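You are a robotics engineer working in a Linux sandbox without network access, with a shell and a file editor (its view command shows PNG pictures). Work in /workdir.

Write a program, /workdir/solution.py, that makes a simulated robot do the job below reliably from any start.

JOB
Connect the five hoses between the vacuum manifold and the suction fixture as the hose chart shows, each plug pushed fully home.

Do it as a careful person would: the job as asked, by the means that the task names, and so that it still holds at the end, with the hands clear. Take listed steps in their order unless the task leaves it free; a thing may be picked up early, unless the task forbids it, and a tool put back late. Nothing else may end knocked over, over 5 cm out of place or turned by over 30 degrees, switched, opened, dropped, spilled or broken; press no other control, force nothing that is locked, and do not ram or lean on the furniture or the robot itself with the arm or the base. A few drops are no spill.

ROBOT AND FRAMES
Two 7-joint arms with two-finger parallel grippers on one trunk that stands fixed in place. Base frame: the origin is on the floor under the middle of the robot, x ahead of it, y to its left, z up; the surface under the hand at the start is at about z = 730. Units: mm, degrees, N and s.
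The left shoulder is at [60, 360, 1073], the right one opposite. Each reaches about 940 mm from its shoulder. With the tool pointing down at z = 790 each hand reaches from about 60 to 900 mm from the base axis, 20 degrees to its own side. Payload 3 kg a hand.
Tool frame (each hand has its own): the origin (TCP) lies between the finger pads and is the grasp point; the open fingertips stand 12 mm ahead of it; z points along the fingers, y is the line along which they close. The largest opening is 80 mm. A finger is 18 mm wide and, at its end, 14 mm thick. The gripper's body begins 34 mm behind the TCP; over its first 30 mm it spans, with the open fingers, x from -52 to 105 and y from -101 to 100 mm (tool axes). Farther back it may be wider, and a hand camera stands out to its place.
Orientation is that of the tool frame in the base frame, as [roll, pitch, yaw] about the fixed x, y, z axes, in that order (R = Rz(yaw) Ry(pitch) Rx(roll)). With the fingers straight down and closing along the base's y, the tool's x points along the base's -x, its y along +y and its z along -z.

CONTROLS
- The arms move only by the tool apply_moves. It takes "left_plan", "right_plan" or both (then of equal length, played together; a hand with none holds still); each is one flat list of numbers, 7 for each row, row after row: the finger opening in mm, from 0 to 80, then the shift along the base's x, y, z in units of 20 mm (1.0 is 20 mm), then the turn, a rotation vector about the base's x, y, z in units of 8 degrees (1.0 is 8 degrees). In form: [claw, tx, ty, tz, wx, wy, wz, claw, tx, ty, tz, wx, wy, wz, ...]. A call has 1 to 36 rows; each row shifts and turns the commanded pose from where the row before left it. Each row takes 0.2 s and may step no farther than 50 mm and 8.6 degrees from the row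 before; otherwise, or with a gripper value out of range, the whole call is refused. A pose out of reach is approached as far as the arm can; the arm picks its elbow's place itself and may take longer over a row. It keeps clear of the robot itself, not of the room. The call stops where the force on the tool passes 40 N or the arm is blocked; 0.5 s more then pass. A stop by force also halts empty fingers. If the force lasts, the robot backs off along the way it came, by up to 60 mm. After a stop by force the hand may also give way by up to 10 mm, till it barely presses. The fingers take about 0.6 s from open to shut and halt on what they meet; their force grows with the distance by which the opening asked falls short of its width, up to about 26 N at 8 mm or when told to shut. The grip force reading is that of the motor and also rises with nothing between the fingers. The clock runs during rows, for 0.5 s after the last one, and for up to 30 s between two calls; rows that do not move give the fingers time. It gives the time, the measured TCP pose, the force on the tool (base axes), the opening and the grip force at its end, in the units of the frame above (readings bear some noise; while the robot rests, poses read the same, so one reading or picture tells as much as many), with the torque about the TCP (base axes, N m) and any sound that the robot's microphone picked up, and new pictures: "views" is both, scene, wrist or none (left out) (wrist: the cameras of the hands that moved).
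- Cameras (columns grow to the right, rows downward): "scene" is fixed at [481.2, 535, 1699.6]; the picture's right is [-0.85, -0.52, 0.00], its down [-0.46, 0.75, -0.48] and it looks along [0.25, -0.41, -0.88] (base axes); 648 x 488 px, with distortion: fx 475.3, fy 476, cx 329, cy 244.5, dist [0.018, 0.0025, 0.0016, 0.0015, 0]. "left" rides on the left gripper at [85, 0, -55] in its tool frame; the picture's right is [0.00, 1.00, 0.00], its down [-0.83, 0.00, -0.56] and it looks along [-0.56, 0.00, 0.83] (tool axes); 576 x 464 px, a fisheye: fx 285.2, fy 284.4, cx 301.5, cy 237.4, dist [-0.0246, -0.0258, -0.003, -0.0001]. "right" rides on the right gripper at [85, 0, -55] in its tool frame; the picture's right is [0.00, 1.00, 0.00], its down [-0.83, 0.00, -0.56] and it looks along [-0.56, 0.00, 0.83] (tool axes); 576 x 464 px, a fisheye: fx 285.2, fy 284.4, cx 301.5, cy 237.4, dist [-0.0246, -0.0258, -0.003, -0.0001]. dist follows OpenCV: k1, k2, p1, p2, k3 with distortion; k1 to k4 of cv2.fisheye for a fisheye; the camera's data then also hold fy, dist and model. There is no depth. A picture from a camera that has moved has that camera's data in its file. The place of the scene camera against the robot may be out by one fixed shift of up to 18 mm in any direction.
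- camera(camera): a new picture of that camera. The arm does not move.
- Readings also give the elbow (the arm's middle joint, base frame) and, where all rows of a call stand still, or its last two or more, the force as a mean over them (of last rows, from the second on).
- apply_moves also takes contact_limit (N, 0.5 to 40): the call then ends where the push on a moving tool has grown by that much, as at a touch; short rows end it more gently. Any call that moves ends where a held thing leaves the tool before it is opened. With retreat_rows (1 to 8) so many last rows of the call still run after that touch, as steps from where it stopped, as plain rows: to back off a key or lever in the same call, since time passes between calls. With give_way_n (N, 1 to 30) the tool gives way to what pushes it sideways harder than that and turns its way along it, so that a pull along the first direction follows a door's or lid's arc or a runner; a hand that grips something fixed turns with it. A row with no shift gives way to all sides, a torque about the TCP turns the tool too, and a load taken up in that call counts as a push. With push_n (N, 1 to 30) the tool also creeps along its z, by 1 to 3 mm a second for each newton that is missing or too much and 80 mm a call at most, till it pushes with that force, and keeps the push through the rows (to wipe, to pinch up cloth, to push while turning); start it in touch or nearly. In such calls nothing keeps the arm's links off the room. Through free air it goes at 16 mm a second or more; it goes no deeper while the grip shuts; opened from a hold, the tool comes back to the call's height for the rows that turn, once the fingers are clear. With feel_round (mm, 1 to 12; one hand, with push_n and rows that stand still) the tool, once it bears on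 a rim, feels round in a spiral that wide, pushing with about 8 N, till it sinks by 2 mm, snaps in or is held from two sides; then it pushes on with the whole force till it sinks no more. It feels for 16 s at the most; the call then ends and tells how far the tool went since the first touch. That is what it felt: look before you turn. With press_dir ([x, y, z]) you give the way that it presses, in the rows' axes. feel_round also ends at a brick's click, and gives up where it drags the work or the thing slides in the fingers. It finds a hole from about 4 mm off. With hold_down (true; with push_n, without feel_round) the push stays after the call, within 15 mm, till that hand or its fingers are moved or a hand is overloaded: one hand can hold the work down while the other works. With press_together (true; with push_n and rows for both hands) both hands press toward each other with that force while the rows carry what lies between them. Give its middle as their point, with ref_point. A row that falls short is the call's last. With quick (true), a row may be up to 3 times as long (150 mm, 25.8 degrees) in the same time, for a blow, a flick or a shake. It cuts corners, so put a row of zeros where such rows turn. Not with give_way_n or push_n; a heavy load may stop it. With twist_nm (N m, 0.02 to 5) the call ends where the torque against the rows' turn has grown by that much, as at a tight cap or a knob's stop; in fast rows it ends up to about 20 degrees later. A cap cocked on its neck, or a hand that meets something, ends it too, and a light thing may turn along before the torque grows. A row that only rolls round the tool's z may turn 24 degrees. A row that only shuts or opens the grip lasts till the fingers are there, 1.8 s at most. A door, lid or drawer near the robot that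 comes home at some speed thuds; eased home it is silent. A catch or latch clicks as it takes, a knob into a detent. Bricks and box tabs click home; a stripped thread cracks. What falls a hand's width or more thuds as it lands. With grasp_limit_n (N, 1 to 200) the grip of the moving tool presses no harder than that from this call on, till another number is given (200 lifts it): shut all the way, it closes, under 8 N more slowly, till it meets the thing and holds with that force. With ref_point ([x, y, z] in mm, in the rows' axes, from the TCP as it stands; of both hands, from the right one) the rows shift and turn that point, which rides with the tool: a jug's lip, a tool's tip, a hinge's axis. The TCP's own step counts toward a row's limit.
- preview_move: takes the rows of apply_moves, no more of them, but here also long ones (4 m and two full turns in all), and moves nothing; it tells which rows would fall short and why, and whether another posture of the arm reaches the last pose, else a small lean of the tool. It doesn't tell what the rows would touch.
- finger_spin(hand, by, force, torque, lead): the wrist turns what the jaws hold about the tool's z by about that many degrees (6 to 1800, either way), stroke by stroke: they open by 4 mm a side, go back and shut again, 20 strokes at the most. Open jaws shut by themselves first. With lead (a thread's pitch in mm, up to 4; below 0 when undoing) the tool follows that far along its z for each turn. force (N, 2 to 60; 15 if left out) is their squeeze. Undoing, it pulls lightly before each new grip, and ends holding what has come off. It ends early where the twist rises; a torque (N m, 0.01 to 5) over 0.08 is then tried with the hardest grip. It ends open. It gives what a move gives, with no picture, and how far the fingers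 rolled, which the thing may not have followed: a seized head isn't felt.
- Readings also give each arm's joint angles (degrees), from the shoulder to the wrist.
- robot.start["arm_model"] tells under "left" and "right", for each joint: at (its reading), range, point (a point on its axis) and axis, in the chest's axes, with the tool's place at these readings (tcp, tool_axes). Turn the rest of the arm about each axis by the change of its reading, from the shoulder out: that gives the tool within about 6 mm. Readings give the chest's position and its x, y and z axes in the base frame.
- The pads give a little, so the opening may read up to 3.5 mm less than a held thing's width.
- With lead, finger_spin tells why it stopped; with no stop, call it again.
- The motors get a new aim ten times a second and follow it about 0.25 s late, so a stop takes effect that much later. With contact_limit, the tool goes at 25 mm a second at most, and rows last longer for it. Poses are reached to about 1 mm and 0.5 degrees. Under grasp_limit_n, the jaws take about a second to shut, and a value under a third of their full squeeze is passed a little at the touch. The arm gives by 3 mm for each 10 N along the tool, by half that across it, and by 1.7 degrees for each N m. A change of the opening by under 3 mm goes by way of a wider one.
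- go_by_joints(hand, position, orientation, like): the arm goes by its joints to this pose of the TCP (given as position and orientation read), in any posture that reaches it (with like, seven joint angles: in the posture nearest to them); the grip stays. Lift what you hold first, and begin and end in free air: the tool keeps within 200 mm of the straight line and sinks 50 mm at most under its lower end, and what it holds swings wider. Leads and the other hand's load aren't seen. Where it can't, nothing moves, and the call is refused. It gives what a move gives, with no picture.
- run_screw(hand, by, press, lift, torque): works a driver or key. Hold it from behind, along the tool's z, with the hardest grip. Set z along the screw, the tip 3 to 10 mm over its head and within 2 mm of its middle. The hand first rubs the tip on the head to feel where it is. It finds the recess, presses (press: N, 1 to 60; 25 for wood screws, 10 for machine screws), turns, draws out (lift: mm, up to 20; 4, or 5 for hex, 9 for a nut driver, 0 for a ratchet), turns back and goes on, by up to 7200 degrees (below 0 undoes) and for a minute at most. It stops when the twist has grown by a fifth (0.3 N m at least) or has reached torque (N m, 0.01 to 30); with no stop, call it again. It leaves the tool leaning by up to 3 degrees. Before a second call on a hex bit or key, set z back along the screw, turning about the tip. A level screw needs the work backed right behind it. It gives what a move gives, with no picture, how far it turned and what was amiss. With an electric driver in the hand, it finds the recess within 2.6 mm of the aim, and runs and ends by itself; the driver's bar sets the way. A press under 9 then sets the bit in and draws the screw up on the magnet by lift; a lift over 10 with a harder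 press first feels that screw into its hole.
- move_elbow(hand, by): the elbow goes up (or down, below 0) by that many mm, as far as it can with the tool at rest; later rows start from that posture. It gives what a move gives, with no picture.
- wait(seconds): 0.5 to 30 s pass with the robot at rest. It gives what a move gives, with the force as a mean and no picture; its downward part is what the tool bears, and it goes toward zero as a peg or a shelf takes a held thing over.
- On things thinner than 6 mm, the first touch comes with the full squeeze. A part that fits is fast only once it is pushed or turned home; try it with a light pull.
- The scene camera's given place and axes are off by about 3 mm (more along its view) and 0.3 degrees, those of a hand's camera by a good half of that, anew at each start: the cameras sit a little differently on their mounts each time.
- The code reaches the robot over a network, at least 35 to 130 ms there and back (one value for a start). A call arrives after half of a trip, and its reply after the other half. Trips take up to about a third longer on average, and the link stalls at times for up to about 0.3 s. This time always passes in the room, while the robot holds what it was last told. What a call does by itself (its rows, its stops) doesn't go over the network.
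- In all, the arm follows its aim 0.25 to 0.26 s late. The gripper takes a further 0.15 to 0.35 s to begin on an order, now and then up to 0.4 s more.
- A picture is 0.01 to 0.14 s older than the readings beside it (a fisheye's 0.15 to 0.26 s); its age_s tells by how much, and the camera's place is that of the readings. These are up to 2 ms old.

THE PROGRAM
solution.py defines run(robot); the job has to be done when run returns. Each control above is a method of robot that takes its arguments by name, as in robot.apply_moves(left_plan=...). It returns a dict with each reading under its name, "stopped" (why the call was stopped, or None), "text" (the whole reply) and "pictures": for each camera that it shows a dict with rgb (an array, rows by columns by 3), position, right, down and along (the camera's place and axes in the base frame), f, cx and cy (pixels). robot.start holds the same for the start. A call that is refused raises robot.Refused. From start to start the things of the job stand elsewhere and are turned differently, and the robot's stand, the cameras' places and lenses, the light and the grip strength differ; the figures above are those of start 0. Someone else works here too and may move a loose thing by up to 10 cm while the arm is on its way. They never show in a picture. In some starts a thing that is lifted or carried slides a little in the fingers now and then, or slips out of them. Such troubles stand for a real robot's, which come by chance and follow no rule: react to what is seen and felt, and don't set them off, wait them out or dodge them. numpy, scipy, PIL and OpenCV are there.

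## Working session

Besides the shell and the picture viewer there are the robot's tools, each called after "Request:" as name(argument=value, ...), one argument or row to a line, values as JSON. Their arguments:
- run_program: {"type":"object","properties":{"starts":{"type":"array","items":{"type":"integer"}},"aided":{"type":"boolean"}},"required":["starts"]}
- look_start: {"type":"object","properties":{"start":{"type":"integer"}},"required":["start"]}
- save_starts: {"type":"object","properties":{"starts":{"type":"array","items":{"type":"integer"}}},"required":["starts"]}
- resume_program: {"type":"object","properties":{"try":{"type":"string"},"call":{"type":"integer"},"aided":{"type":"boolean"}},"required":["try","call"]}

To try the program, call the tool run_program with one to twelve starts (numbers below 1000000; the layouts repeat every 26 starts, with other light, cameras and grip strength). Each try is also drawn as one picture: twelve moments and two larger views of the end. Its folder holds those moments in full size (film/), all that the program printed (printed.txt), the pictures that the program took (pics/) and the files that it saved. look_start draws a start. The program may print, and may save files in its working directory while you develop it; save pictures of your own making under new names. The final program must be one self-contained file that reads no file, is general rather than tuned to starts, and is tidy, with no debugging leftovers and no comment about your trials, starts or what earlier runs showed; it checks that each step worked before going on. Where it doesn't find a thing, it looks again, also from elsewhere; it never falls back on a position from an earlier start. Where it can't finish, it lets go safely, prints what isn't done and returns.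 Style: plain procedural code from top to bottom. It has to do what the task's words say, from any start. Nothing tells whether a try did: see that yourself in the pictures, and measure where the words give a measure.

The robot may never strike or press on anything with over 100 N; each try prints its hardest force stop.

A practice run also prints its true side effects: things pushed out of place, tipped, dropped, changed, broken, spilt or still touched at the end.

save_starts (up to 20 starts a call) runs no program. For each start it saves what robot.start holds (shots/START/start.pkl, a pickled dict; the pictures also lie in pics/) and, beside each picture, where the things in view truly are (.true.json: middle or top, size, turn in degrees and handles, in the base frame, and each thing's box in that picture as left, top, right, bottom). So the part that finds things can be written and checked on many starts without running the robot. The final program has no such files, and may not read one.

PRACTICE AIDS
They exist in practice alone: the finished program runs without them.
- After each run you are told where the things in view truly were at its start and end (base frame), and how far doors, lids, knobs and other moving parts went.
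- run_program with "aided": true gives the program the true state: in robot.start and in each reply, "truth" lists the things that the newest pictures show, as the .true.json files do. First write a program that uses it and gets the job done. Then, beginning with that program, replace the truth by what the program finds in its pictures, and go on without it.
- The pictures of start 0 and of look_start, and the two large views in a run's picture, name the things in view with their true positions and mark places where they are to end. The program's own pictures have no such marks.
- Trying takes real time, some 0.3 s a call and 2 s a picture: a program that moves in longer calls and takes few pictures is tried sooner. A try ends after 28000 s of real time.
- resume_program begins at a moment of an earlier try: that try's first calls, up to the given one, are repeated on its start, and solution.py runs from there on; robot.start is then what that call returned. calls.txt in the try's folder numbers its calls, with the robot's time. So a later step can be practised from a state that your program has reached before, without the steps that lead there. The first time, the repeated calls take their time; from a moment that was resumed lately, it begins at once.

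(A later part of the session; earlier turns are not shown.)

View /workdir/v/a.png

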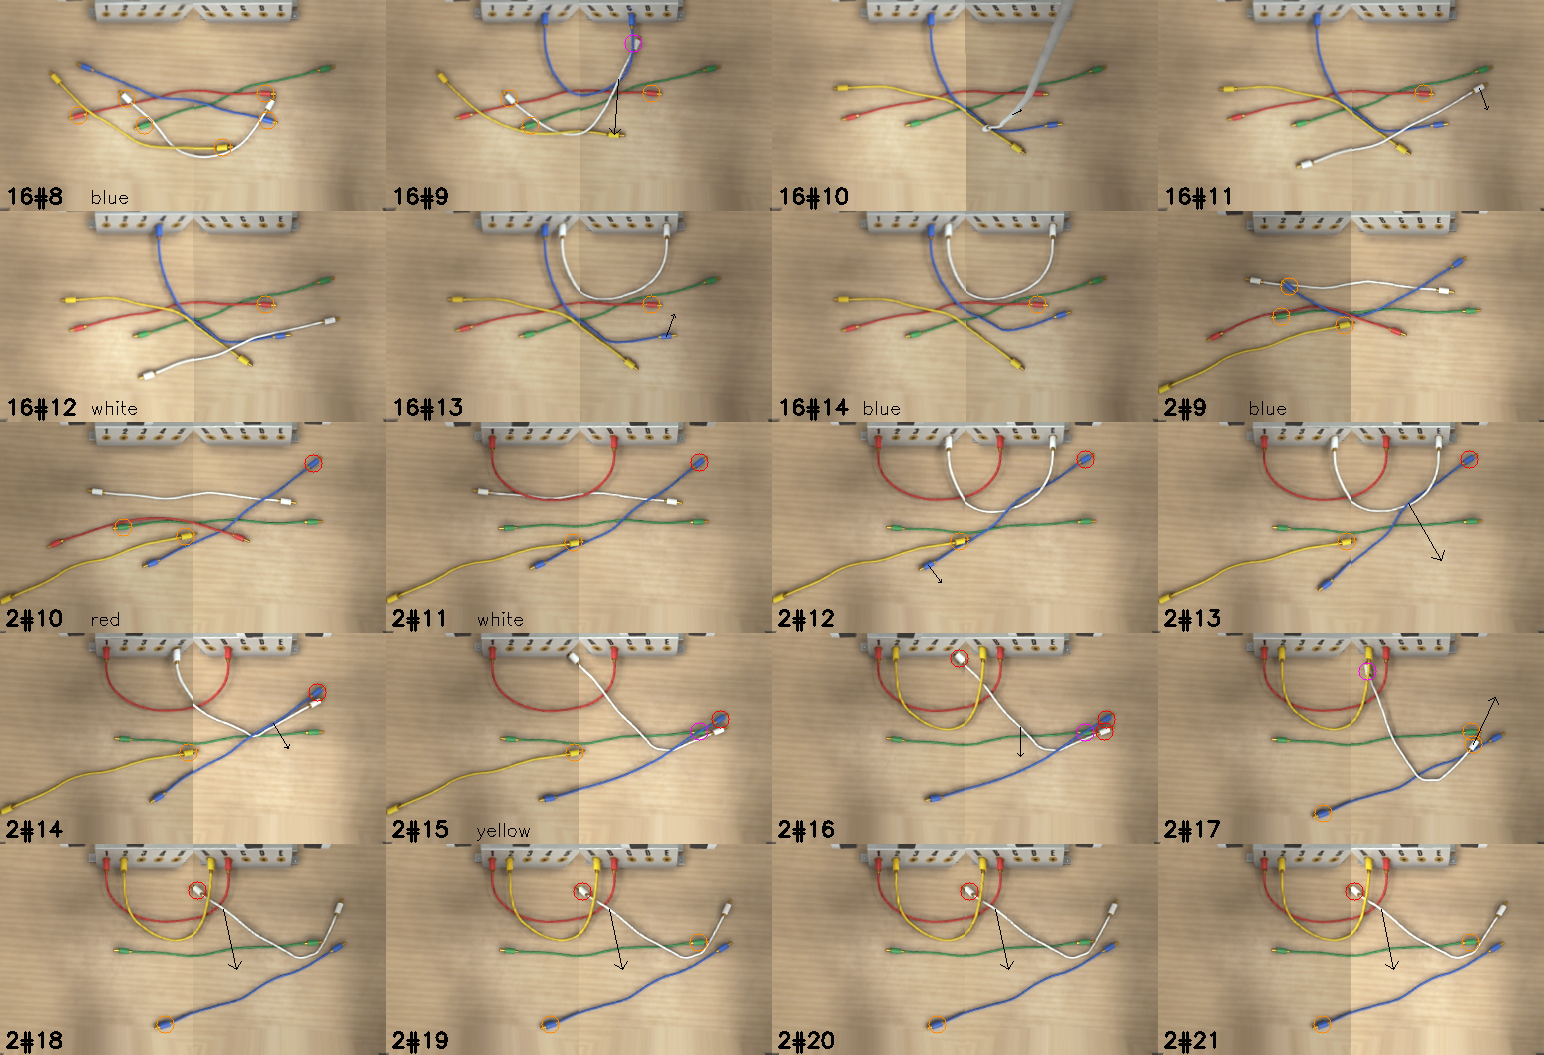

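```bash
cd /workdir && wc -l src/*.py dbg.py dev.py && cat src/a_base.py src/d_table.py
```

```text
  263 src/a_base.py
  142 src/b_ports.py
   97 src/c_chart.py
  218 src/d_table.py
  126 src/e_hand.py
  194 src/f_plan.py
  189 src/g_act.py
   90 src/h_main.py
   73 dbg.py
   40 dev.py
 1432 total
"""Connect five hoses between the manifold and the fixture as the wall chart shows.

The hand cameras measure the ten ports, read the chart and map the hoses on the table. The plugs
are then picked up one by one and pushed home. A plug that cannot be gripped where it lies is first
drawn to a free place by its hose. Units are mm, degrees and N; places are in the base frame.
"""
from functools import lru_cache
from itertools import product

import cv2
import numpy as np
from scipy import ndimage
from scipy.optimize import least_squares, linear_sum_assignment
from scipy.spatial.transform import Rotation

HANDS = ("left", "right")
SIDE = {"left": 1, "right": -1}
OTHER = {"left": "right", "right": "left"}
UP = np.array([0.0, 0.0, 1.0])
TABLE_GUESS = 730.0

# Sizes of the parts. Along a plug, 0 is the middle of its coloured sleeve and the tip is ahead.
PORT_PITCH, PORT_HEIGHT, RING_RADIUS = 45.0, 40.0, 11.0
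BLOCK_HALF, BLOCK_TOP = 115.0, 80.0
SLEEVE_RADIUS, SLEEVE_HALF, TIP_END, BARB_END = 8.0, 14.0, 30.0, -22.0
HOSE_RADIUS, HOSE_LENGTH = 3.0, 490.0
SPAN = HOSE_LENGTH - 2 * BARB_END    # from sleeve to sleeve

# A plug is carried with the fingers leaning toward its tip, holding it a little behind the sleeve's middle.
GRIP_TILT, GRIP_BEHIND, GRIP_OPENING = 18.0, 5.0, 22.0
HANDS_APART, TRAVEL_HEIGHT, CARRY_HEIGHT = 320.0, 180.0, 75.0
HOME_GAP, NEAR_PLUG, MAX_STEPS = 1.5, 120.0, 45

# Boxes (depth behind the face, way to the left, height) that hold each block and what stands behind it.
FURNITURE = {"left": [((0, -115, 0), (300, 115, 80)),       # manifold and supply pipe
                      ((12, -135, 0), (45, 135, 6)),        # its feet
                      ((12, 38, 0), (300, 92, 152))],       # gauge
             "right": [((0, -115, 0), (300, 115, 80)),      # port block of the fixture
                       ((8, -135, 0), (300, 135, 12)),      # base plate
                       ((45, -90, 0), (300, 90, 160)),      # workpiece, its near side
                       ((75, -125, 0), (300, 125, 160))]}   # workpiece and suction cups

# Boxes of the hand in its tool frame, without the fingers.
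HAND = [((-20, -101, -105), (20, 101, -34)),    # body
        ((-53, -30, -82), (-33, 30, -44)),      # connector
        ((20, -28, -85), (95, 28, -49)),        # camera
        ((95, -28, -85), (107, 28, -58)),
        ((-50, -50, -180), (50, 50, -105))]     # wrist

# Colours as log(red/green) and log(blue/green), taken relative to the wood of the table.
COLOURS = ("red", "yellow", "green", "blue", "white")
CHROMA = {"red": (0.78, 0.16), "yellow": (-0.02, -0.85), "green": (-0.78, -0.25),
          "blue": (-0.44, 0.74), "white": (-0.17, 0.21), "brass": (0.2, -0.75)}

arms = {}    # per hand: commanded pose, last reading, correction of the camera mount
bench = {}   # table height, port blocks and chart, as measured


# ---------------------------------------------------------------- geometry and cameras

def heading(yaw):
    """Level unit vector(s) at the given yaw."""
    a = np.radians(yaw)
    return np.stack([np.cos(a), np.sin(a), np.zeros_like(a)], -1)


def yaw_of(vector):
    return np.degrees(np.arctan2(vector[..., 1], vector[..., 0]))


def wrap(angle):
    return (angle + 180.0) % 360.0 - 180.0


def unit(vector):
    return vector / (np.linalg.norm(vector, axis=-1, keepdims=True) + 1e-12)


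def turned(vectors, angle):
    """Level vectors turned about the vertical."""
    return np.linalg.norm(vectors[..., :2], axis=-1, keepdims=True) * heading(yaw_of(vectors) + angle)


def tool_axes(yaw, tilt):
    """Tool orientation with the fingers leaning by tilt toward yaw and the camera behind them."""
    return Rotation.from_euler("yz", [-tilt, yaw], degrees=True).as_matrix() @ np.diag([-1.0, 1.0, -1.0])


def bench_point(distance, sideways, height):
    """The place so far in front of the port faces, left of the gap between the blocks and over the table."""
    return bench["origin"] - distance * heading(bench["yaw"]) + sideways * heading(bench["yaw"] + 90.0) + height * UP


def on_bench(points):
    """The reverse of bench_point."""
    offset = np.asarray(points) - bench["origin"]
    return -offset @ heading(bench["yaw"]), offset @ heading(bench["yaw"] + 90.0), offset[..., 2]


def remount(picture, mount):
    """The picture with its camera shifted and turned by the mount's error."""
    axes = np.array([picture["right"], picture["down"], picture["along"]], float)
    turned = Rotation.from_rotvec(mount[3:], degrees=True).as_matrix() @ axes
    return dict(picture, eye=np.asarray(picture["position"], float) + mount[:3] @ axes, axes=turned)


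def project(view, points):
    """Pixels of points in a fisheye view."""
    q = (np.asarray(points) - view["eye"]) @ view["axes"].T
    k = view["dist"]
    r = np.hypot(q[..., 0], q[..., 1]) + 1e-9
    t = np.minimum(np.arctan2(r, q[..., 2]), 1.4)
    t2 = t * t
    scale = t * (1 + t2 * (k[0] + t2 * (k[1] + t2 * (k[2] + t2 * k[3])))) / r
    return np.stack([view["f"] * q[..., 0] * scale + view["cx"], view["fy"] * q[..., 1] * scale + view["cy"]], -1)


def rays(view, pixels):
    """Unit directions of pixels in a fisheye view."""
    pixels = np.asarray(pixels, float)
    x, y = (pixels[..., 0] - view["cx"]) / view["f"], (pixels[..., 1] - view["cy"]) / view["fy"]
    k = view["dist"]
    r = np.hypot(x, y) + 1e-12
    t = r
    for _ in range(12):
        t2 = t * t
        t = np.minimum(r / (1 + t2 * (k[0] + t2 * (k[1] + t2 * (k[2] + t2 * k[3])))), 1.4)
    return np.stack([np.sin(t) * x / r, np.sin(t) * y / r, np.cos(t)], -1) @ view["axes"]


def in_clear_view(view, pixels):
    """Whether pixels lie inside the lens circle and short of the hand's own fingers."""
    x, y = (pixels[..., 0] - view["cx"]) / view["f"], (pixels[..., 1] - view["cy"]) / view["fy"]
    return (np.hypot(x, y) < 0.93) & (y < 0.23) & (pixels[..., 1] > 1)


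def sample(image, pixels):
    """Values of an image at a two-dimensional array of pixels."""
    pixels = pixels.astype(np.float32)
    return cv2.remap(image, pixels[..., 0], pixels[..., 1], cv2.INTER_LINEAR, borderMode=cv2.BORDER_REPLICATE)


def plane_grid(origin, across, down, columns, rows):
    """Points of a plane, as rows by columns by 3."""
    return origin + np.asarray(columns)[None, :, None] * across + np.asarray(rows)[:, None, None] * down


def wood_colour(view):
    """Colour of the table in a view: the median of what lies ahead of the robot."""
    points = plane_grid(TABLE_GUESS * UP, heading(0.0), heading(90.0), np.arange(300, 750, 6), np.arange(-500, 600, 6))
    pixels = project(view, points)
    return np.median(sample(view["rgb"], pixels)[in_clear_view(view, pixels)], 0) + 1.0


def tints(rgb, wood):
    """log(red/green), log(blue/green) and log(green) of colours, relative to the wood."""
    level = np.log(rgb.astype(np.float32) / wood.astype(np.float32) + 0.02)
    return np.stack([level[..., 0] - level[..., 1], level[..., 2] - level[..., 1], level[..., 1]], -1)


def colour_shares(shade):
    """For each hose colour and for brass, how much of it (0 to 1) each pixel shows."""
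    shares = {}
    for name, chroma in CHROMA.items():
        size = np.hypot(*chroma)
        along = (shade[..., 0] * chroma[0] + shade[..., 1] * chroma[1]) / size
        beside = np.abs(shade[..., 0] * chroma[1] - shade[..., 1] * chroma[0]) / size
        purity = np.clip((0.75 * along + 0.06 - beside) / (0.3 * np.abs(along) + 0.03), 0, 1)
        shares[name] = np.clip((along / size - 0.15) / 0.6, 0, 1) * purity
    shares["white"] *= 1 - np.clip(2.5 * cv2.dilate(shares["blue"] - 0.45, np.ones((5, 5), np.uint8)), 0, 1)
    shares["blue"] *= 1 - shares["white"] * (shade[..., 2] > -0.15)
    return shares


def look(robot, hand):
    """A new picture from the hand's camera, with its corrected place and its colours."""
    arm = arms[hand]
    view = remount(robot.camera(camera=hand)["pictures"][hand], arm["mount"])
    if arm["wood"] is None:
        arm["wood"] = wood_colour(view)
    view["tints"] = tints(view["rgb"], arm["wood"])
    return view


# ---------------------------------------------------------------- motion

def measured_pose(hand, reply):
    return (np.array(reply[hand + "_position"], float),
            Rotation.from_euler("xyz", reply[hand + "_orientation"], degrees=True).as_matrix())


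def take_reading(hand, reply, resume):
    """Keep a reply; where the hand did not get to its aim, go on from where it is."""
    arm = arms[hand]
    arm["reply"] = reply
    arm["at"], arm["at_axes"] = measured_pose(hand, reply)
    if resume:
        arm["aim"], arm["axes"] = arm["at"], arm["at_axes"]
        across = arm["axes"][:, 1]
        arm["yaw"] += wrap(yaw_of(across) - 90.0 - arm["yaw"])
        arm["tilt"] = np.degrees(np.arctan2(arm["axes"][:, 2] @ heading(arm["yaw"]), -arm["axes"][2, 2]))


def rows_to(arm, position, yaw, tilt, count):
    """So many equal rows that take the arm's commanded pose to the given one."""
    rows = []
    for share in np.arange(1, count + 1) / count:
        axes = tool_axes(arm["yaw"] + share * (yaw - arm["yaw"]), arm["tilt"] + share * (tilt - arm["tilt"]))
        turn = Rotation.from_matrix(axes @ arm["axes"].T).as_rotvec(degrees=True)
        turn *= min(1.0, 8.5 / (np.linalg.norm(turn) + 1e-9))
        rows.append([arm["opening"], *((position - arm["aim"]) / count / 20.0), *(turn / 8.0)])
        arm["axes"] = Rotation.from_rotvec(turn, degrees=True).as_matrix() @ arm["axes"]
    arm.update(aim=np.array(position, float), yaw=float(yaw), tilt=float(tilt))
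    return rows


def move_hands(robot, paths, step=40.0, settle=0, **options):
    """Take the hands, in step, through their (position, yaw, tilt) poses. True if they got to the last.

    After two or more settling rows, later moves count from the measured pose, which takes out the arm's error.
    """
    rows = {hand: [] for hand in paths}
    for poses in zip(*paths.values()):
        needed = [max(np.linalg.norm(position - arms[hand]["aim"]) / step,
                      np.hypot(yaw - arms[hand]["yaw"], tilt - arms[hand]["tilt"]) / 7.5)
                  for hand, (position, yaw, tilt) in zip(paths, poses)]
        for hand, pose in zip(paths, poses):
            rows[hand] += rows_to(arms[hand], *pose, int(max(needed)) + 1)
    for hand in paths:
        rows[hand] += [[arms[hand]["opening"], 0, 0, 0, 0, 0, 0]] * settle
    for first in range(0, max(map(len, rows.values())), 36):
        plans = {hand + "_plan": np.ravel(rows[hand][first:first + 36]).tolist() for hand in paths}
        reply = robot.apply_moves(**plans, **options)
        if reply["stopped"]:
            break
    arrived = not reply["stopped"] and all(np.linalg.norm(measured_pose(hand, reply)[0] - arms[hand]["aim"]) < 8.0 for hand in paths)
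    for hand in paths:
        take_reading(hand, reply, settle >= 2 or not arrived)
    return arrived


def move(robot, hand, path, **options):
    return move_hands(robot, {hand: path}, **options)


def shift(robot, hand, by, **options):
    """Move the hand by a vector without turning it."""
    arm = arms[hand]
    return move(robot, hand, [(arm["aim"] + by, arm["yaw"], arm["tilt"])], **options)


def set_opening(robot, hand, opening):
    """Open or shut the fingers; gives the opening that they come to."""
    arms[hand]["opening"] = opening
    move(robot, hand, [], settle=1)
    return arms[hand]["reply"][hand + "_opening"]


def wake_arms(robot):
    """Take over the arms where they stand. The fingers shut with the first move, out of the cameras' way."""
    for hand in HANDS:
        arms[hand] = dict(yaw=0.0, opening=0.0, mount=np.zeros(6), wood=None)
        take_reading(hand, robot.start, True)

# ---------------------------------------------------------------- what lies on the table

def block_frame(hand, points):
    """Depth behind the block's face, way to the left of its middle and height over the table."""
    block = bench[hand]
    offset = np.asarray(points) - block["middle"]
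    return np.stack([offset @ heading(block["yaw"]), offset @ heading(block["yaw"] + 90.0), offset[..., 2] + PORT_HEIGHT], -1)


def behind_furniture(eye, points):
    """Whether the way from the eye to each point runs through the blocks or what stands by them."""
    hidden = np.zeros(points.shape[:-1], bool)
    for hand in HANDS:
        start = block_frame(hand, eye)
        way = block_frame(hand, points) - start + 1e-6
        for low, high in FURNITURE[hand]:
            first, second = (np.subtract(low, 4.0) - start) / way, (np.add(high, 4.0) - start) / way
            enter, leave = np.minimum(first, second).max(-1), np.maximum(first, second).min(-1)
            hidden |= (enter < leave) & (enter < 1) & (leave > 0)
    return hidden


def enlarged(coarse, factor, shape):
    """A layer that was worked out at every factor-th point, for all points."""
    v, u = np.mgrid[:shape[0], :shape[1]]
    return sample(coarse.astype(np.float32), np.stack([u, v], -1) / factor)


def table_map(views, corner, size, height=SLEEVE_RADIUS):
    """A plan of the table at a height, 1 mm to a cell, with each cell from the view that sees it most steeply."""
    corner = np.array([corner[0], corner[1], bench["table"] + height])
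    points = plane_grid(corner, heading(90.0), heading(0.0), np.arange(size[1]), np.arange(size[0]))
    shade, steepest = np.zeros(points.shape, np.float32), np.zeros(size, np.float32)
    eyes = np.zeros(points.shape, np.float32)
    for view in views:
        pixels = project(view, points)
        seen = in_clear_view(view, pixels) & (enlarged(behind_furniture(view["eye"], points[::2, ::2]), 2, size) < 0.5)
        raw = sample(view["tints"], pixels)
        coarse = np.where(seen[::5, ::5, None], raw[::5, ::5], 0)
        ground = enlarged(ndimage.median_filter(coarse, (11, 11, 1)), 5, size)
        seen &= ndimage.minimum_filter(np.hypot(ground[..., 0], ground[..., 1]) < 0.2, 9)
        steepness = seen * (view["eye"][2] - corner[2]) / np.linalg.norm(points - view["eye"], axis=-1)
        better = steepness > np.maximum(steepest, 0.35)
        shade[better], steepest[better], eyes[better] = (raw - ground)[better], steepness[better], view["eye"]
    layers = colour_shares(shade)
    return dict(layers, corner=corner, seen=(steepest > 0).astype(np.float32), eyes=eyes,
                anything=np.max(list(layers.values()), 0))


def lookup(table, layer, points):
    """Values of one layer of the plan at points; 0 off the plan."""
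    cells = np.moveaxis(np.asarray(points)[..., :2] - table["corner"][:2], -1, 0)
    return ndimage.map_coordinates(table[layer], cells.reshape(2, -1), order=1).reshape(cells.shape[1:])


def strip(place, yaw, along, across):
    """A level grid of points about a place, so far along the yaw and so far to the left of it."""
    yaw = np.asarray(yaw, float)[..., None, None]
    return (np.asarray(place)[..., None, None, :] + np.asarray(along, float)[:, None, None] * heading(yaw)
            + np.asarray(across, float)[None, :, None] * heading(yaw + 90.0))


def fit_plug(table, colour, place):
    """Place, yaw and likeness (0 to 1) of the plug whose sleeve lies about there."""
    along, across = np.arange(-24.0, 24.1, 1.5), np.arange(-13.5, 13.6, 1.5)
    sight = place - table["eyes"][tuple((place - table["corner"])[:2].astype(int))]
    sight /= -sight[2]

    def outline(yaw):
        slant = np.abs([sight @ heading(yaw), sight @ heading(yaw + 90.0)])
        width = SLEEVE_RADIUS * np.hypot(1, slant[1])
        length = SLEEVE_HALF + SLEEVE_RADIUS * slant[0] * np.sqrt(np.clip(1 - (across / width) ** 2, 0, 1))
        inside = np.minimum(length - np.abs(along)[:, None], width - np.abs(across))
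        return 1 / (1 + np.exp(-inside / 0.9))

    weight = np.where((np.abs(along)[:, None] > SLEEVE_HALF + 1) & (np.abs(across) < 6), 0.3, 1.0)

    def errors(x):
        found = lookup(table, colour, strip([x[0], x[1], 0.0], x[2], along, across))
        return (weight * (found - outline(x[2]))).ravel()

    yaw = min(np.arange(0.0, 180.0, 15.0), key=lambda yaw: np.sum(errors([*place[:2], yaw]) ** 2))
    fit = least_squares(lambda x: errors(x + [*place[:2], yaw]), np.zeros(3), diff_step=None, x_scale=[1, 1, 4], max_nfev=25,
                        jac=lambda x: np.stack([errors(x + [*place[:2], yaw] + step) - errors(x + [*place[:2], yaw] - step)
                                                for step in np.eye(3) / 2], -1))
    place, yaw = place + [fit.x[0], fit.x[1], 0.0], yaw + fit.x[2]
    behind = [lookup(table, colour, strip(place, side, np.arange(-60, -33, 3), np.arange(-12, 13, 2))).max(1).mean()
              + 0.5 * lookup(table, "brass", strip(place, side, np.arange(24, 29, 2), [-2, 0, 2])).mean()
              for side in (yaw, yaw + 180.0)]
    likeness = 1 - np.sum(fit.fun ** 2) / np.sum(outline(yaw) ** 2)
    return dict(colour=colour, place=place, yaw=float(wrap(yaw + 180.0 * (behind[1] > behind[0]))), likeness=likeness)


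def disc(size):
    return cv2.getStructuringElement(cv2.MORPH_ELLIPSE, (size, size))


def find_plugs(table, colour):
    """The plugs of that colour on the plan, the clearest first."""
    filled = cv2.filter2D(table[colour], -1, disc(17) / disc(17).sum())
    plugs = []
    for _ in range(5):
        row, column = np.unravel_index(filled.argmax(), filled.shape)
        if filled[row, column] < 0.5:
            break
        plug = fit_plug(table, colour, table["corner"] + [row, column, 0])
        cv2.circle(filled, (int(column), int(row)), 24, 0, -1)
        if plug["likeness"] > 0.66 and all(np.linalg.norm(plug["place"] - other["place"]) > 14 for other in plugs):
            plugs.append(plug)
    return sorted(plugs, key=lambda plug: -plug["likeness"])


def trace_hose(table, colour, start, yaw, length=HOSE_LENGTH):
    """Points every 10 mm along the hose that leaves start toward yaw, as far as it can be followed."""
    table["ridge"] = cv2.GaussianBlur(table[colour], (0, 0), 1.5)
    paths, yaws, scores = np.array([[start]], float), np.array([yaw], float), np.zeros(1)
    bends = np.arange(-24.0, 24.1, 4.0)
    best, best_score = paths[0], 0.0
    for _ in range(int(length / 10)):
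        bent = yaws[:, None] + bends
        ahead = paths[:, -1, None, None] + heading(bent)[:, :, None] * np.array([3.3, 6.7, 10.0])[:, None]
        gain = lookup(table, "ridge", ahead).mean(2) - 0.25 * lookup(table, "seen", ahead).mean(2) - 0.05
        totals = scores[:, None] + gain - 0.3 * (bends / 24.0) ** 2
        order = np.argsort(-totals.ravel())
        ends = ahead[:, :, -1].reshape(-1, 3)
        _, first = np.unique(np.round(np.c_[ends[order, :2] / 2.0, bent.ravel()[order] / 8.0]), axis=0, return_index=True)
        keep = order[np.sort(first)[:60]]
        paths = np.concatenate([paths[keep // len(bends)], ends[keep, None]], 1)
        yaws, scores = bent.ravel()[keep], totals.ravel()[keep]
        if scores[0] > best_score:
            best, best_score = paths[0], scores[0]
        elif scores[0] < best_score - 2.5:
            break
    return best


def longest_piece(table, colour):
    """The hose of that colour, followed from its longest visible piece; None if there is none."""
    labels, _ = ndimage.label(table[colour] > 0.5)
    spans = [np.hypot(rows.stop - rows.start, columns.stop - columns.start) for rows, columns in ndimage.find_objects(labels)]
    if max(spans, default=0) < 70:
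        return None
    cells = np.argwhere(labels == 1 + np.argmax(spans))
    seed = table["corner"] + [*cells[len(cells) // 2], 0]
    yaws = np.arange(0.0, 180.0, 10.0)
    yaw = yaws[lookup(table, colour, strip(seed, yaws, np.arange(-20, 21, 4), [0])).sum((1, 2)).argmax()]
    return np.vstack([trace_hose(table, colour, seed, yaw)[:0:-1], trace_hose(table, colour, seed, yaw + 180.0)])


def mark_plugs(table):
    """Add to a plan its plugs by colour, and a layer of what stands higher than a hose."""
    table["plugs"] = {colour: find_plugs(table, colour) for colour in COLOURS}
    table["bulky"] = cv2.morphologyEx((table["anything"] > 0.5).astype(np.float32), cv2.MORPH_OPEN, disc(15))
    for plug in sum(table["plugs"].values(), []):
        cells = strip(plug["place"], plug["yaw"], [BARB_END + 3, TIP_END - 3], [0])[:, 0] - table["corner"]
        cv2.line(table["bulky"], *(tuple(int(round(v)) for v in cell[1::-1]) for cell in cells), 1.0, 8)
    return table


def port_of(side, colour):
    return port_places(bench[side])[bench["chart"][side][colour]]


def lengthened(path, count):
    """The path, carried straight on till it has that many points."""
    return np.vstack([path, path[-1] + np.arange(1, count - len(path) + 1)[:, None] * 10.0 * unit(path[-1] - path[-4])])


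def loose_ends(table, colour, seated):
    """The ends of a hose that are not seated.

    Each has its side, its plug (None if unseen) and a line of points, 10 mm apart, from sleeve to sleeve.
    """
    sides = [side for side in HANDS if (side, colour) not in seated]
    count = int(SPAN / 10) + 1
    ends = []
    for plug in table["plugs"][colour] if sides else []:
        body = strip(plug["place"], plug["yaw"], [0.0, -10.0, -20.0], [0.0])[:, 0]
        path = np.vstack([body[:2], trace_hose(table, colour, body[2], plug["yaw"] + 180.0)])
        if len(path) > 5 and len(ends) < len(sides):
            ends.append(dict(plug=plug, path=path, line=lengthened(path, count)))
    if len(ends) < len(sides):
        path = ends[0]["path"] if ends else longest_piece(table, colour)
        if path is None or len(path) < 6:
            return []
        paths = [path[::-1]] if ends else [path, path[::-1]]
        if len(sides) == 1:
            paths = [max(paths, key=lambda path: np.linalg.norm(path[0] - port_of(OTHER[sides[0]], colour)))]
        hidden = max(count - len(path), 0) if ends else 2
        ends += [dict(plug=None, line=lengthened(lengthened(path[::-1], len(path) + hidden)[::-1], count)[:count]) for path in paths]
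    ends.sort(key=lambda end: -on_bench(end["line"][0])[1])
    return [dict(colour=colour, side=side, key=(side, colour), plug=end["plug"], line=end["line"], place=end["line"][0])
            for end, side in zip(ends, sides)]


def crossings(table, end, colours):
    """For each of these colours whose hose lies over this end's part of its own, the point of the line where it does."""
    steps = np.r_[0.0:1.1:0.2, 2.8:36.0:0.2]
    points = np.stack([np.interp(steps, np.arange(len(end["line"])), values) for values in end["line"].T], -1)
    covered = lookup(table, end["colour"], points) < 0.3
    over = {colour: covered * lookup(table, colour, points) for colour in colours if colour != end["colour"]}
    return {colour: int(round(steps[shares.argmax()])) for colour, shares in over.items() if shares.max() > 0.6}


def seat_gap(view, side, colour):
    """How far the sleeve of a plug in its port stands off the face, or None if no plug is seen there."""
    port, yaw = port_of(side, colour), bench[side]["yaw"]
    distances = np.arange(14.0, 52.0, 0.25)
    shade = sample(view["tints"], project(view, strip(port, yaw + 180.0, distances, np.arange(-14.0, 14.1, 0.25))))
    around = sample(view["tints"], project(view, strip(port, yaw + 180.0, np.arange(10, 90, 2), np.arange(-35, 36, 2))))
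    shares = colour_shares(shade - np.median(around, (0, 1)))
    sight = (port - view["eye"]) / (view["eye"] - port)[2]
    widths = 0.25 * np.maximum(shares[colour], shares["brass"]).sum(1) / np.hypot(1, sight @ heading(yaw + 90.0))
    wide = widths > 12.0
    if wide.sum() < 20 or wide[-1]:
        return None
    return distances[np.nonzero(wide)[0][-1]] - 2 * SLEEVE_HALF
```

```bash
cd /workdir && cat src/e_hand.py src/f_plan.py
```

```text
# ---------------------------------------------------------------- room for the hand

@lru_cache
def hand_outline(opening):
    """Points on the edges of the hand, in its tool frame."""
    half = opening / 2
    fingers = [((-9, side * half, z0), (9, side * (half + thick), z1))
               for side in (1, -1) for thick, z0, z1 in ((14, -8, 12), (26, -34, -8))]
    points = []
    for low, high in HAND + fingers:
        steps = [np.linspace(a, b, int(abs(b - a) / 12) + 2) for a, b in zip(low, high)]
        grid = np.stack(np.meshgrid(*steps), -1).reshape(-1, 3)
        points.append(grid[((grid == low) | (grid == high)).sum(1) >= 2])
    return np.vstack(points)


def clearance(place, yaw, tilt, opening=GRIP_OPENING, seated=()):
    """Least distance of the hand from the furniture and from the plugs seated at (side, colour)."""
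    points = place + hand_outline(opening) @ tool_axes(yaw, tilt).T
    least = np.inf
    for side in HANDS:
        across = [(2 - bench["chart"][side][colour]) * PORT_PITCH for at, colour in seated if at == side]
        boxes = np.array(FURNITURE[side] + [((-55, y - 8, 0), (0, y + 8, PORT_HEIGHT + 8)) for y in across], float)
        local = block_frame(side, points)[:, None]
        least = min(least, np.maximum(boxes[:, 0] - local, local - boxes[:, 1]).max(-1).min())
    return least


def within_reach(hand, place, yaw, tilt):
    """The yaw, taken the way round that the wrist allows, at which the hand gets to that pose; else None."""
    wrist = place - 210.0 * tool_axes(yaw, tilt)[:, 2] - [60.0, SIDE[hand] * 360.0, 0.0]
    radius = np.hypot(*wrist[:2])
    yaw = wrap(yaw - SIDE[hand] * 5.0) + SIDE[hand] * 5.0
    if 230.0 < radius < 785.0 and -170.0 < SIDE[hand] * yaw < 199.0 - 0.09 * radius + SIDE[hand] * yaw_of(wrist):
        return yaw
    return None


def tip_height(tilt):
    """How high the tool's origin is when the fingertips all but touch the table."""
    return 12.0 * np.cos(np.radians(tilt)) + 9.0 * abs(np.sin(np.radians(tilt))) + 0.5


def at_height(place, height):
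    return np.array([place[0], place[1], bench["table"] + height])


def travel(robot, poses, **options):
    """Take empty hands to their poses, above everything that stands on the table."""
    def raised(place):
        return at_height(place, max(place[2] - bench["table"], TRAVEL_HEIGHT))

    paths = {hand: [(raised(arms[hand]["aim"]), arms[hand]["yaw"], arms[hand]["tilt"]), (raised(place), yaw, tilt), (place, yaw, tilt)]
             for hand, (place, yaw, tilt) in poses.items()}
    return move_hands(robot, paths, **options)


def holding(hand):
    """Whether the shut fingers have something between them."""
    return arms[hand]["opening"] == 0 and arms[hand]["reply"][hand + "_opening"] > 2.0


def make_room(robot, hand, places):
    """Draw the other hand aside, if it is empty and this one is to work at these places."""
    other = OTHER[hand]
    needed = max(SIDE[other] * on_bench(place)[1] for place in places) + HANDS_APART
    if needed > SIDE[other] * on_bench(arms[other]["aim"])[1] and not holding(other):
        travel(robot, {other: (bench_point(200.0, SIDE[other] * min(needed + 20.0, 540.0), 330.0), bench["yaw"], -15.0)})


# ---------------------------------------------------------------- looking

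def survey_pose(hand, variant=0):
    distance, sideways, height = ((150, 250, 330), (110, 170, 300), (210, 330, 360))[variant % 3]
    return bench_point(distance, SIDE[hand] * sideways, height), bench["yaw"], -15.0


def survey(robot, variant):
    """Look down with both hands and make a plan of the table."""
    travel(robot, {hand: survey_pose(hand, variant) for hand in HANDS}, settle=3)
    return mark_plugs(table_map([look(robot, hand) for hand in HANDS], bench["origin"][:2] - [530.0, 600.0], (730, 1300)))


def port_gaps(robot, keys):
    """For each (side, colour), how far its plug stands off the face, seen from straight above; None if it is not there."""
    travel(robot, {hand: (bench_point(2 * SLEEVE_HALF + 1.0, SIDE[hand] * 185.0, TRAVEL_HEIGHT), bench["yaw"] + SIDE[hand] * 90.0, 0.0)
                   for hand in HANDS}, settle=3)
    views = {hand: look(robot, hand) for hand in HANDS}
    return {(side, colour): seat_gap(views[side], side, colour) for side, colour in keys}


def close_look(robot, grip):
    """Two views of a grip's place, from above to its right and to its left. None if the hand does not get there."""
    hand, yaw = grip["hand"], grip["yaw"]
    arms[hand]["opening"] = grip["opening"]
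    for ahead in (85.0, 50.0, 20.0, -15.0):
        places = strip(at_height(grip["place"], 140.0), yaw, [ahead], [-50.0, 50.0])[0]
        if all(within_reach(hand, place, yaw, 0.0) is not None and clearance(place, yaw, 0.0) > 10.0 for place in places):
            break
    if not travel(robot, {hand: (places[0], yaw, 0.0)}, settle=3):
        return None
    first = look(robot, hand)
    move(robot, hand, [(places[1], yaw, 0.0)], step=35.0, settle=3)
    return first, look(robot, hand)


def near_map(views, place, height=SLEEVE_RADIUS):
    return table_map(views, place[:2] - 100.0, (200, 200), height)


def locate_plug(views, plug):
    """The plug, with its true height, from two close views; None if it no longer lies about there."""
    for height in (SLEEVE_RADIUS, 25.0, 45.0):
        found = [[new for new in find_plugs(near_map([view], plug["place"], height), plug["colour"])
                  if np.linalg.norm((new["place"] - plug["place"])[:2]) < 45.0 and abs(wrap(new["yaw"] - plug["yaw"])) < 35.0]
                 for view in views]
        if all(found):
            first, second = found[0][0], found[1][0]
            across = heading(plug["yaw"] + 90.0)
            slants = [(new["place"] - view["eye"]) / (new["place"] - view["eye"])[2] for new, view in zip((first, second), views)]
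            rise = (second["place"] - first["place"]) @ across / ((slants[0] - slants[1]) @ across)
            place = (first["place"] + second["place"] + rise * (slants[0] + slants[1])) / 2
            if SLEEVE_RADIUS - 4.0 < height + rise < 70.0:
                return dict(first, place=place, yaw=first["yaw"] + wrap(second["yaw"] - first["yaw"]) / 2)
    return None

# ---------------------------------------------------------------- choosing grips

def crowded(table, layer, place, yaw, along, inner, outer):
    """Whether a layer shows anything to the left or right of a place, between these distances."""
    across = np.arange(inner, outer + 0.1, 1.5)
    points = strip(place, yaw, np.arange(along[0], along[1] + 0.1, 2.0), np.r_[across, -across])
    return (lookup(table, layer, points) > 0.45).sum() > 2


def covered(table, plug, along):
    """Whether a hose of another colour lies over this stretch of a plug's sleeve."""
    points = strip(plug["place"], plug["yaw"], np.arange(along[0], along[1] + 0.1, 2.0), [-3.0, 0.0, 3.0])
    return any((lookup(table, colour, points) > lookup(table, plug["colour"], points) + 0.3).sum() > 2 for colour in COLOURS)


def firm_grip(table, plug, hand, seated):
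    """The grip with which the hand can take a plug that lies flat and free straight to a port, or None.

    Where the wrist does not turn far enough, the fingers come askew and turn the plug as they shut.
    """
    place = at_height(plug["place"] - GRIP_BEHIND * heading(plug["yaw"]), tip_height(GRIP_TILT))
    if plug["place"][2] > bench["table"] + SLEEVE_RADIUS + 2.5 or covered(table, plug, (-12, 12)):
        return None
    for askew in (0.0, 10.0, 20.0):
        yaw, opening = within_reach(hand, place, plug["yaw"] - SIDE[hand] * askew, GRIP_TILT), GRIP_OPENING + 0.35 * askew
        if (yaw is not None and clearance(place, yaw, GRIP_TILT, opening, seated) > 4.0
                and not crowded(table, "anything", place, yaw, (-9, 13), opening / 2 + 1.5, opening / 2 + 15.5)):
            return dict(hand=hand, place=place, yaw=yaw, tilt=GRIP_TILT, opening=opening, widths=(12.0, 17.5), length=GRIP_BEHIND)
    return None


def upright_grips(place, yaw, opening, seated, **details):
    """The hands and yaws with which upright fingers can straddle a line, the handiest first."""
    grips = []
    for way in (yaw, yaw + 180.0):
        room = clearance(place, way, 0.0, opening, seated)
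        for hand in HANDS:
            reached = within_reach(hand, place, way, 0.0)
            if room > 4.0 and reached is not None:
                awkward = 0.2 * abs(reached) - 0.3 * SIDE[hand] * np.clip(on_bench(place)[1], -150, 150) - min(room, 15.0)
                grips.append(dict(details, hand=hand, place=place, yaw=reached, tilt=0.0, opening=opening, awkward=awkward))
    return sorted(grips, key=lambda grip: grip["awkward"])


def pinch_grips(table, plug, seated):
    """Grips on the upper half of a sleeve, with the fingertips just above any hoses that lie beside it."""
    level = max(plug["place"][2] - bench["table"], SLEEVE_RADIUS)
    for behind in (0.0, 6.0, -6.0, 10.0):
        place = plug["place"] - behind * heading(plug["yaw"])
        beside = (place, plug["yaw"], (-10, 10), 12.0, GRIP_OPENING / 2 + 15.0)
        if level < 22.0 and crowded(table, "bulky", *beside) or covered(table, plug, (-behind - 6, -behind + 6)):
            continue
        for tips in (6.5,) if crowded(table, "anything", *beside) else (2.0, 6.5):
            grips = upright_grips(at_height(place, tip_height(0) + max(tips, level - 6.0)), plug["yaw"], GRIP_OPENING, seated,
                                  widths=(11.0, 17.5), length=behind)
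            if grips:
                return grips
    return []


def lifting_grip(table, plug, hands, seated):
    """The best grip with which one of these hands can begin to take the plug to its port, or None."""
    pinches = [grip for grip in pinch_grips(table, plug, seated) if abs(wrap(grip["yaw"] - plug["yaw"])) < 1.0]
    for hand in hands:
        grip = firm_grip(table, plug, hand, seated) or next((grip for grip in pinches if grip["hand"] == hand), None)
        if grip:
            return grip
    return None


def hose_grips(table, end, seated, bundles):
    """Grips along a hose where the fingers have room. With bundles, they may take in a hose beside it."""
    line = end["line"]
    shapes = [(0.0, 20.0)] + bundles * [(4.0, 28.0), (-4.0, 28.0), (9.0, 38.0), (-9.0, 38.0)]
    grips, last = [], -np.inf
    for i in range(4, len(line) - (17 if (OTHER[end["side"]], end["colour"]) in seated else 4)):
        yaw = yaw_of(line[i - 2] - line[i + 2])
        if i < last + 4 or lookup(table, end["colour"], strip(line[i], yaw, [-8, 0, 8], [-2, 0, 2])).max(1).min() < 0.5:
            continue
        for (aside, opening), askew in product(shapes, (0.0, 15.0, -15.0)):
            place = at_height(line[i - 1:i + 2].mean(0) + aside * heading(yaw + 90.0), tip_height(0))
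            if not (crowded(table, "anything", place, yaw + askew, (-11, 11), opening / 2 - 1.0, opening / 2 + 15.0)
                    or crowded(table, "bulky", place, yaw + askew, (-11, 11), 0.0, opening / 2)):
                found = upright_grips(place, yaw + askew, opening, seated, widths=(2.5, 14.0), length=10.0 * i, aside=aside * heading(yaw + 90.0))
                if found:
                    grips, last = grips + found[:2], i
                    break
    return grips


# ---------------------------------------------------------------- choosing where to lay a hose

def too_near(points):
    """By how much plugs at these points are too near the blocks for the hand."""
    distance, sideways, _ = on_bench(points)
    return np.clip(np.minimum(135.0 - distance, 360.0 - np.abs(sideways)), 0.0, None)


def under_loops(points):
    """How deep these points lie in the area that the connected hoses cover."""
    distance, sideways, _ = on_bench(points)
    return 245.0 * np.clip(1 - np.cbrt((np.maximum(distance, 0.0) / 245.0) ** 3 + np.abs(sideways / 285.0) ** 3), 0.0, None)


def near_edge(points):
    """How far these points reach into the table's margin."""
    distance, sideways, _ = on_bench(points)
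    return np.clip(np.maximum(distance - 430.0, np.maximum(-510.0 - sideways, sideways - 600.0)), 0.0, None)


def dragged(line, grip, goals, turns):
    """Where the points of a hose come to lie when the grip is taken to each goal and turned there.

    Near the grip the hose moves with it; farther off it only trails or is pushed along.
    """
    offsets = (line - grip["place"]) * [1, 1, 0]
    stiff = np.clip(1.5 - np.abs(10.0 * np.arange(len(line)) - grip["length"]) / 170.0, 0.05, 1.0)[:, None]
    trailing = unit((line - goals[:, None]) * [1, 1, 0]) * np.linalg.norm(offsets, axis=1, keepdims=True)
    return goals[:, None] + stiff * turned(offsets, turns[:, None]) + (1 - stiff) * trailing


def free_distance(table, end):
    """A layer with the distance from the nearest thing on the table other than this end of the hose."""
    taken = ((table["anything"] > 0.45) | (table["seen"] < 0.5)).astype(np.uint8)
    own = np.vstack([end["line"][0] + TIP_END * unit(end["line"][0] - end["line"][1]), end["line"][:3]]) - table["corner"]
    cv2.polylines(taken, [own[:, 1::-1].round().astype(np.int32)], False, 0, 20)
    taken[cv2.dilate(table[end["colour"]], disc(7)) > 0.4] = 0
    return cv2.distanceTransform(1 - taken, cv2.DIST_L2, 3)


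def goals_for(line, grip):
    """Places and turns to try for a grip: swings of the end for a grip near the plug, else pulls away from the blocks."""
    if grip["length"] > NEAR_PLUG:
        ways = np.arange(80.0, 271.0, 15.0)[:, None, None] * heading(bench["yaw"] + 180.0 + np.arange(-30.0, 31.0, 10.0))
        return grip["place"] + ways.reshape(-1, 3), np.zeros(ways.size // 3), np.zeros(ways.size // 3)
    steps = np.arange(-228.0, 229.0, 12.0)
    goals = np.tile(plane_grid(grip["place"], heading(0.0), heading(90.0), steps, steps).reshape(-1, 3), (3, 1))
    forced = np.repeat([0.0, 25.0, -25.0], len(steps) ** 2)
    pivot = line[int(grip["length"] / 10) + 26]
    return goals, 1.2 * wrap(yaw_of(goals - pivot) - yaw_of(grip["place"] - pivot)) + forced, forced


def best_goal(table, end, ends, grip, seated, least, clear):
    """The cheapest (cost, place, yaw) for the gripping hand that leaves the plug free and handy, or None.

    The grip has to move by the least way; with clear, the plug is also to leave the area of the loops.
    """
    line, hand, colour, near = end["line"], grip["hand"], end["colour"], grip["length"] <= NEAR_PLUG
    goals, turns, forced = goals_for(line, grip)
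    after = dragged(line, grip, goals, turns)
    plugs, yaws, far_ends = after[:, 0], yaw_of(after[:, 0] - after[:, 2]), after[:, -1]
    ways, travelled = np.linalg.norm((after - line)[..., :2], axis=-1), np.linalg.norm(goals - grip["place"], axis=1)
    pushed = sum(np.maximum(np.linalg.norm(grip["place"] - point) - np.linalg.norm(goals - point, axis=1), 0.0)
                 for point in ([line[-1]] if near else line[[0, -1]]))
    costs = (0.5 * travelled + 1.5 * np.abs(forced) + 2.0 * pushed + 10.0 * near_edge(after).max(1)
             + 5.0 * too_near(plugs) + 2.0 * too_near(after).mean(1))
    if near:
        room = lookup(table, "free", strip(plugs, yaws, [-25.0, -10.0, 5.0, 20.0], [0.0])).min((1, 2))
        costs += 2.5 * np.maximum(48.0 - room, 0.0) + (not clear) * 20.0 * np.maximum(32.0 - room, 0.0)
        costs += clear * 4.0 * under_loops(plugs + 10.0 * unit(bench["origin"] - plugs))
    if (OTHER[end["side"]], colour) in seated:
        costs[np.linalg.norm(goals - port_of(OTHER[end["side"]], colour), axis=1) > SPAN - grip["length"] - 90.0] = np.inf
    else:
        apart = SIDE[end["side"]] * (on_bench(plugs)[1] - on_bench(far_ends)[1])
        costs += 2.0 * np.maximum(HANDS_APART + 40.0 - apart, 0.0) + (5.0 if holding(OTHER[hand]) else 0.6 * near) * ways[:, -1]
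        costs += sum(3.0 * near * np.maximum(bad(far_ends) - bad(line[-1]), 0.0) for bad in (too_near, under_loops))
    for other, i in end["under"].items():
        outermost = max(on_bench(over["line"])[0].max() for over in ends if over["colour"] == other)
        outward = on_bench(after[:, i])[0] - on_bench(line[i])[0]
        costs += 0.4 * ways[:, i] + 5.0 * np.clip(outermost + 0.7 * outward - 440.0, 0.0, np.maximum(outward, 0.0))
    costs[travelled < least] = np.inf
    for i in np.argsort(costs)[:min(np.isfinite(costs).sum(), 400)]:
        yaw = grip["yaw"] + turns[i]
        reached = within_reach(hand, goals[i], yaw, 0.0)
        handy = not near or within_reach(end["side"], plugs[i], yaws[i], GRIP_TILT) is not None
        if handy and reached is not None and abs(reached - yaw) < 1.0 and clearance(goals[i], yaw, 0.0, 30.0, seated) > 8.0:
            return costs[i] + 0.6 * grip["length"] + 40.0 * (grip["length"] > SLEEVE_HALF) + 250.0 * (not near) + grip["awkward"], goals[i], yaw
    return None


def plan_shift(table, end, ends, seated, tries):
    """A grip, and a place and yaw to take it to, that bring this end of a hose to a better place; or None."""
    table["free"] = free_distance(table, end)
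    for bundles in (False, True):
        grips = hose_grips(table, end, seated, bundles) + (pinch_grips(table, end["plug"], seated)[:2] if end["plug"] else [])
        plans = []
        for grip in grips:
            goal = best_goal(table, end, ends, grip, seated, min(25.0 + 15.0 * tries, 80.0), True)
            if goal:
                plans.append((goal[0], grip, *goal[1:]))
        if plans:
            return min(plans, key=lambda plan: plan[0])[1:]
    return None
```

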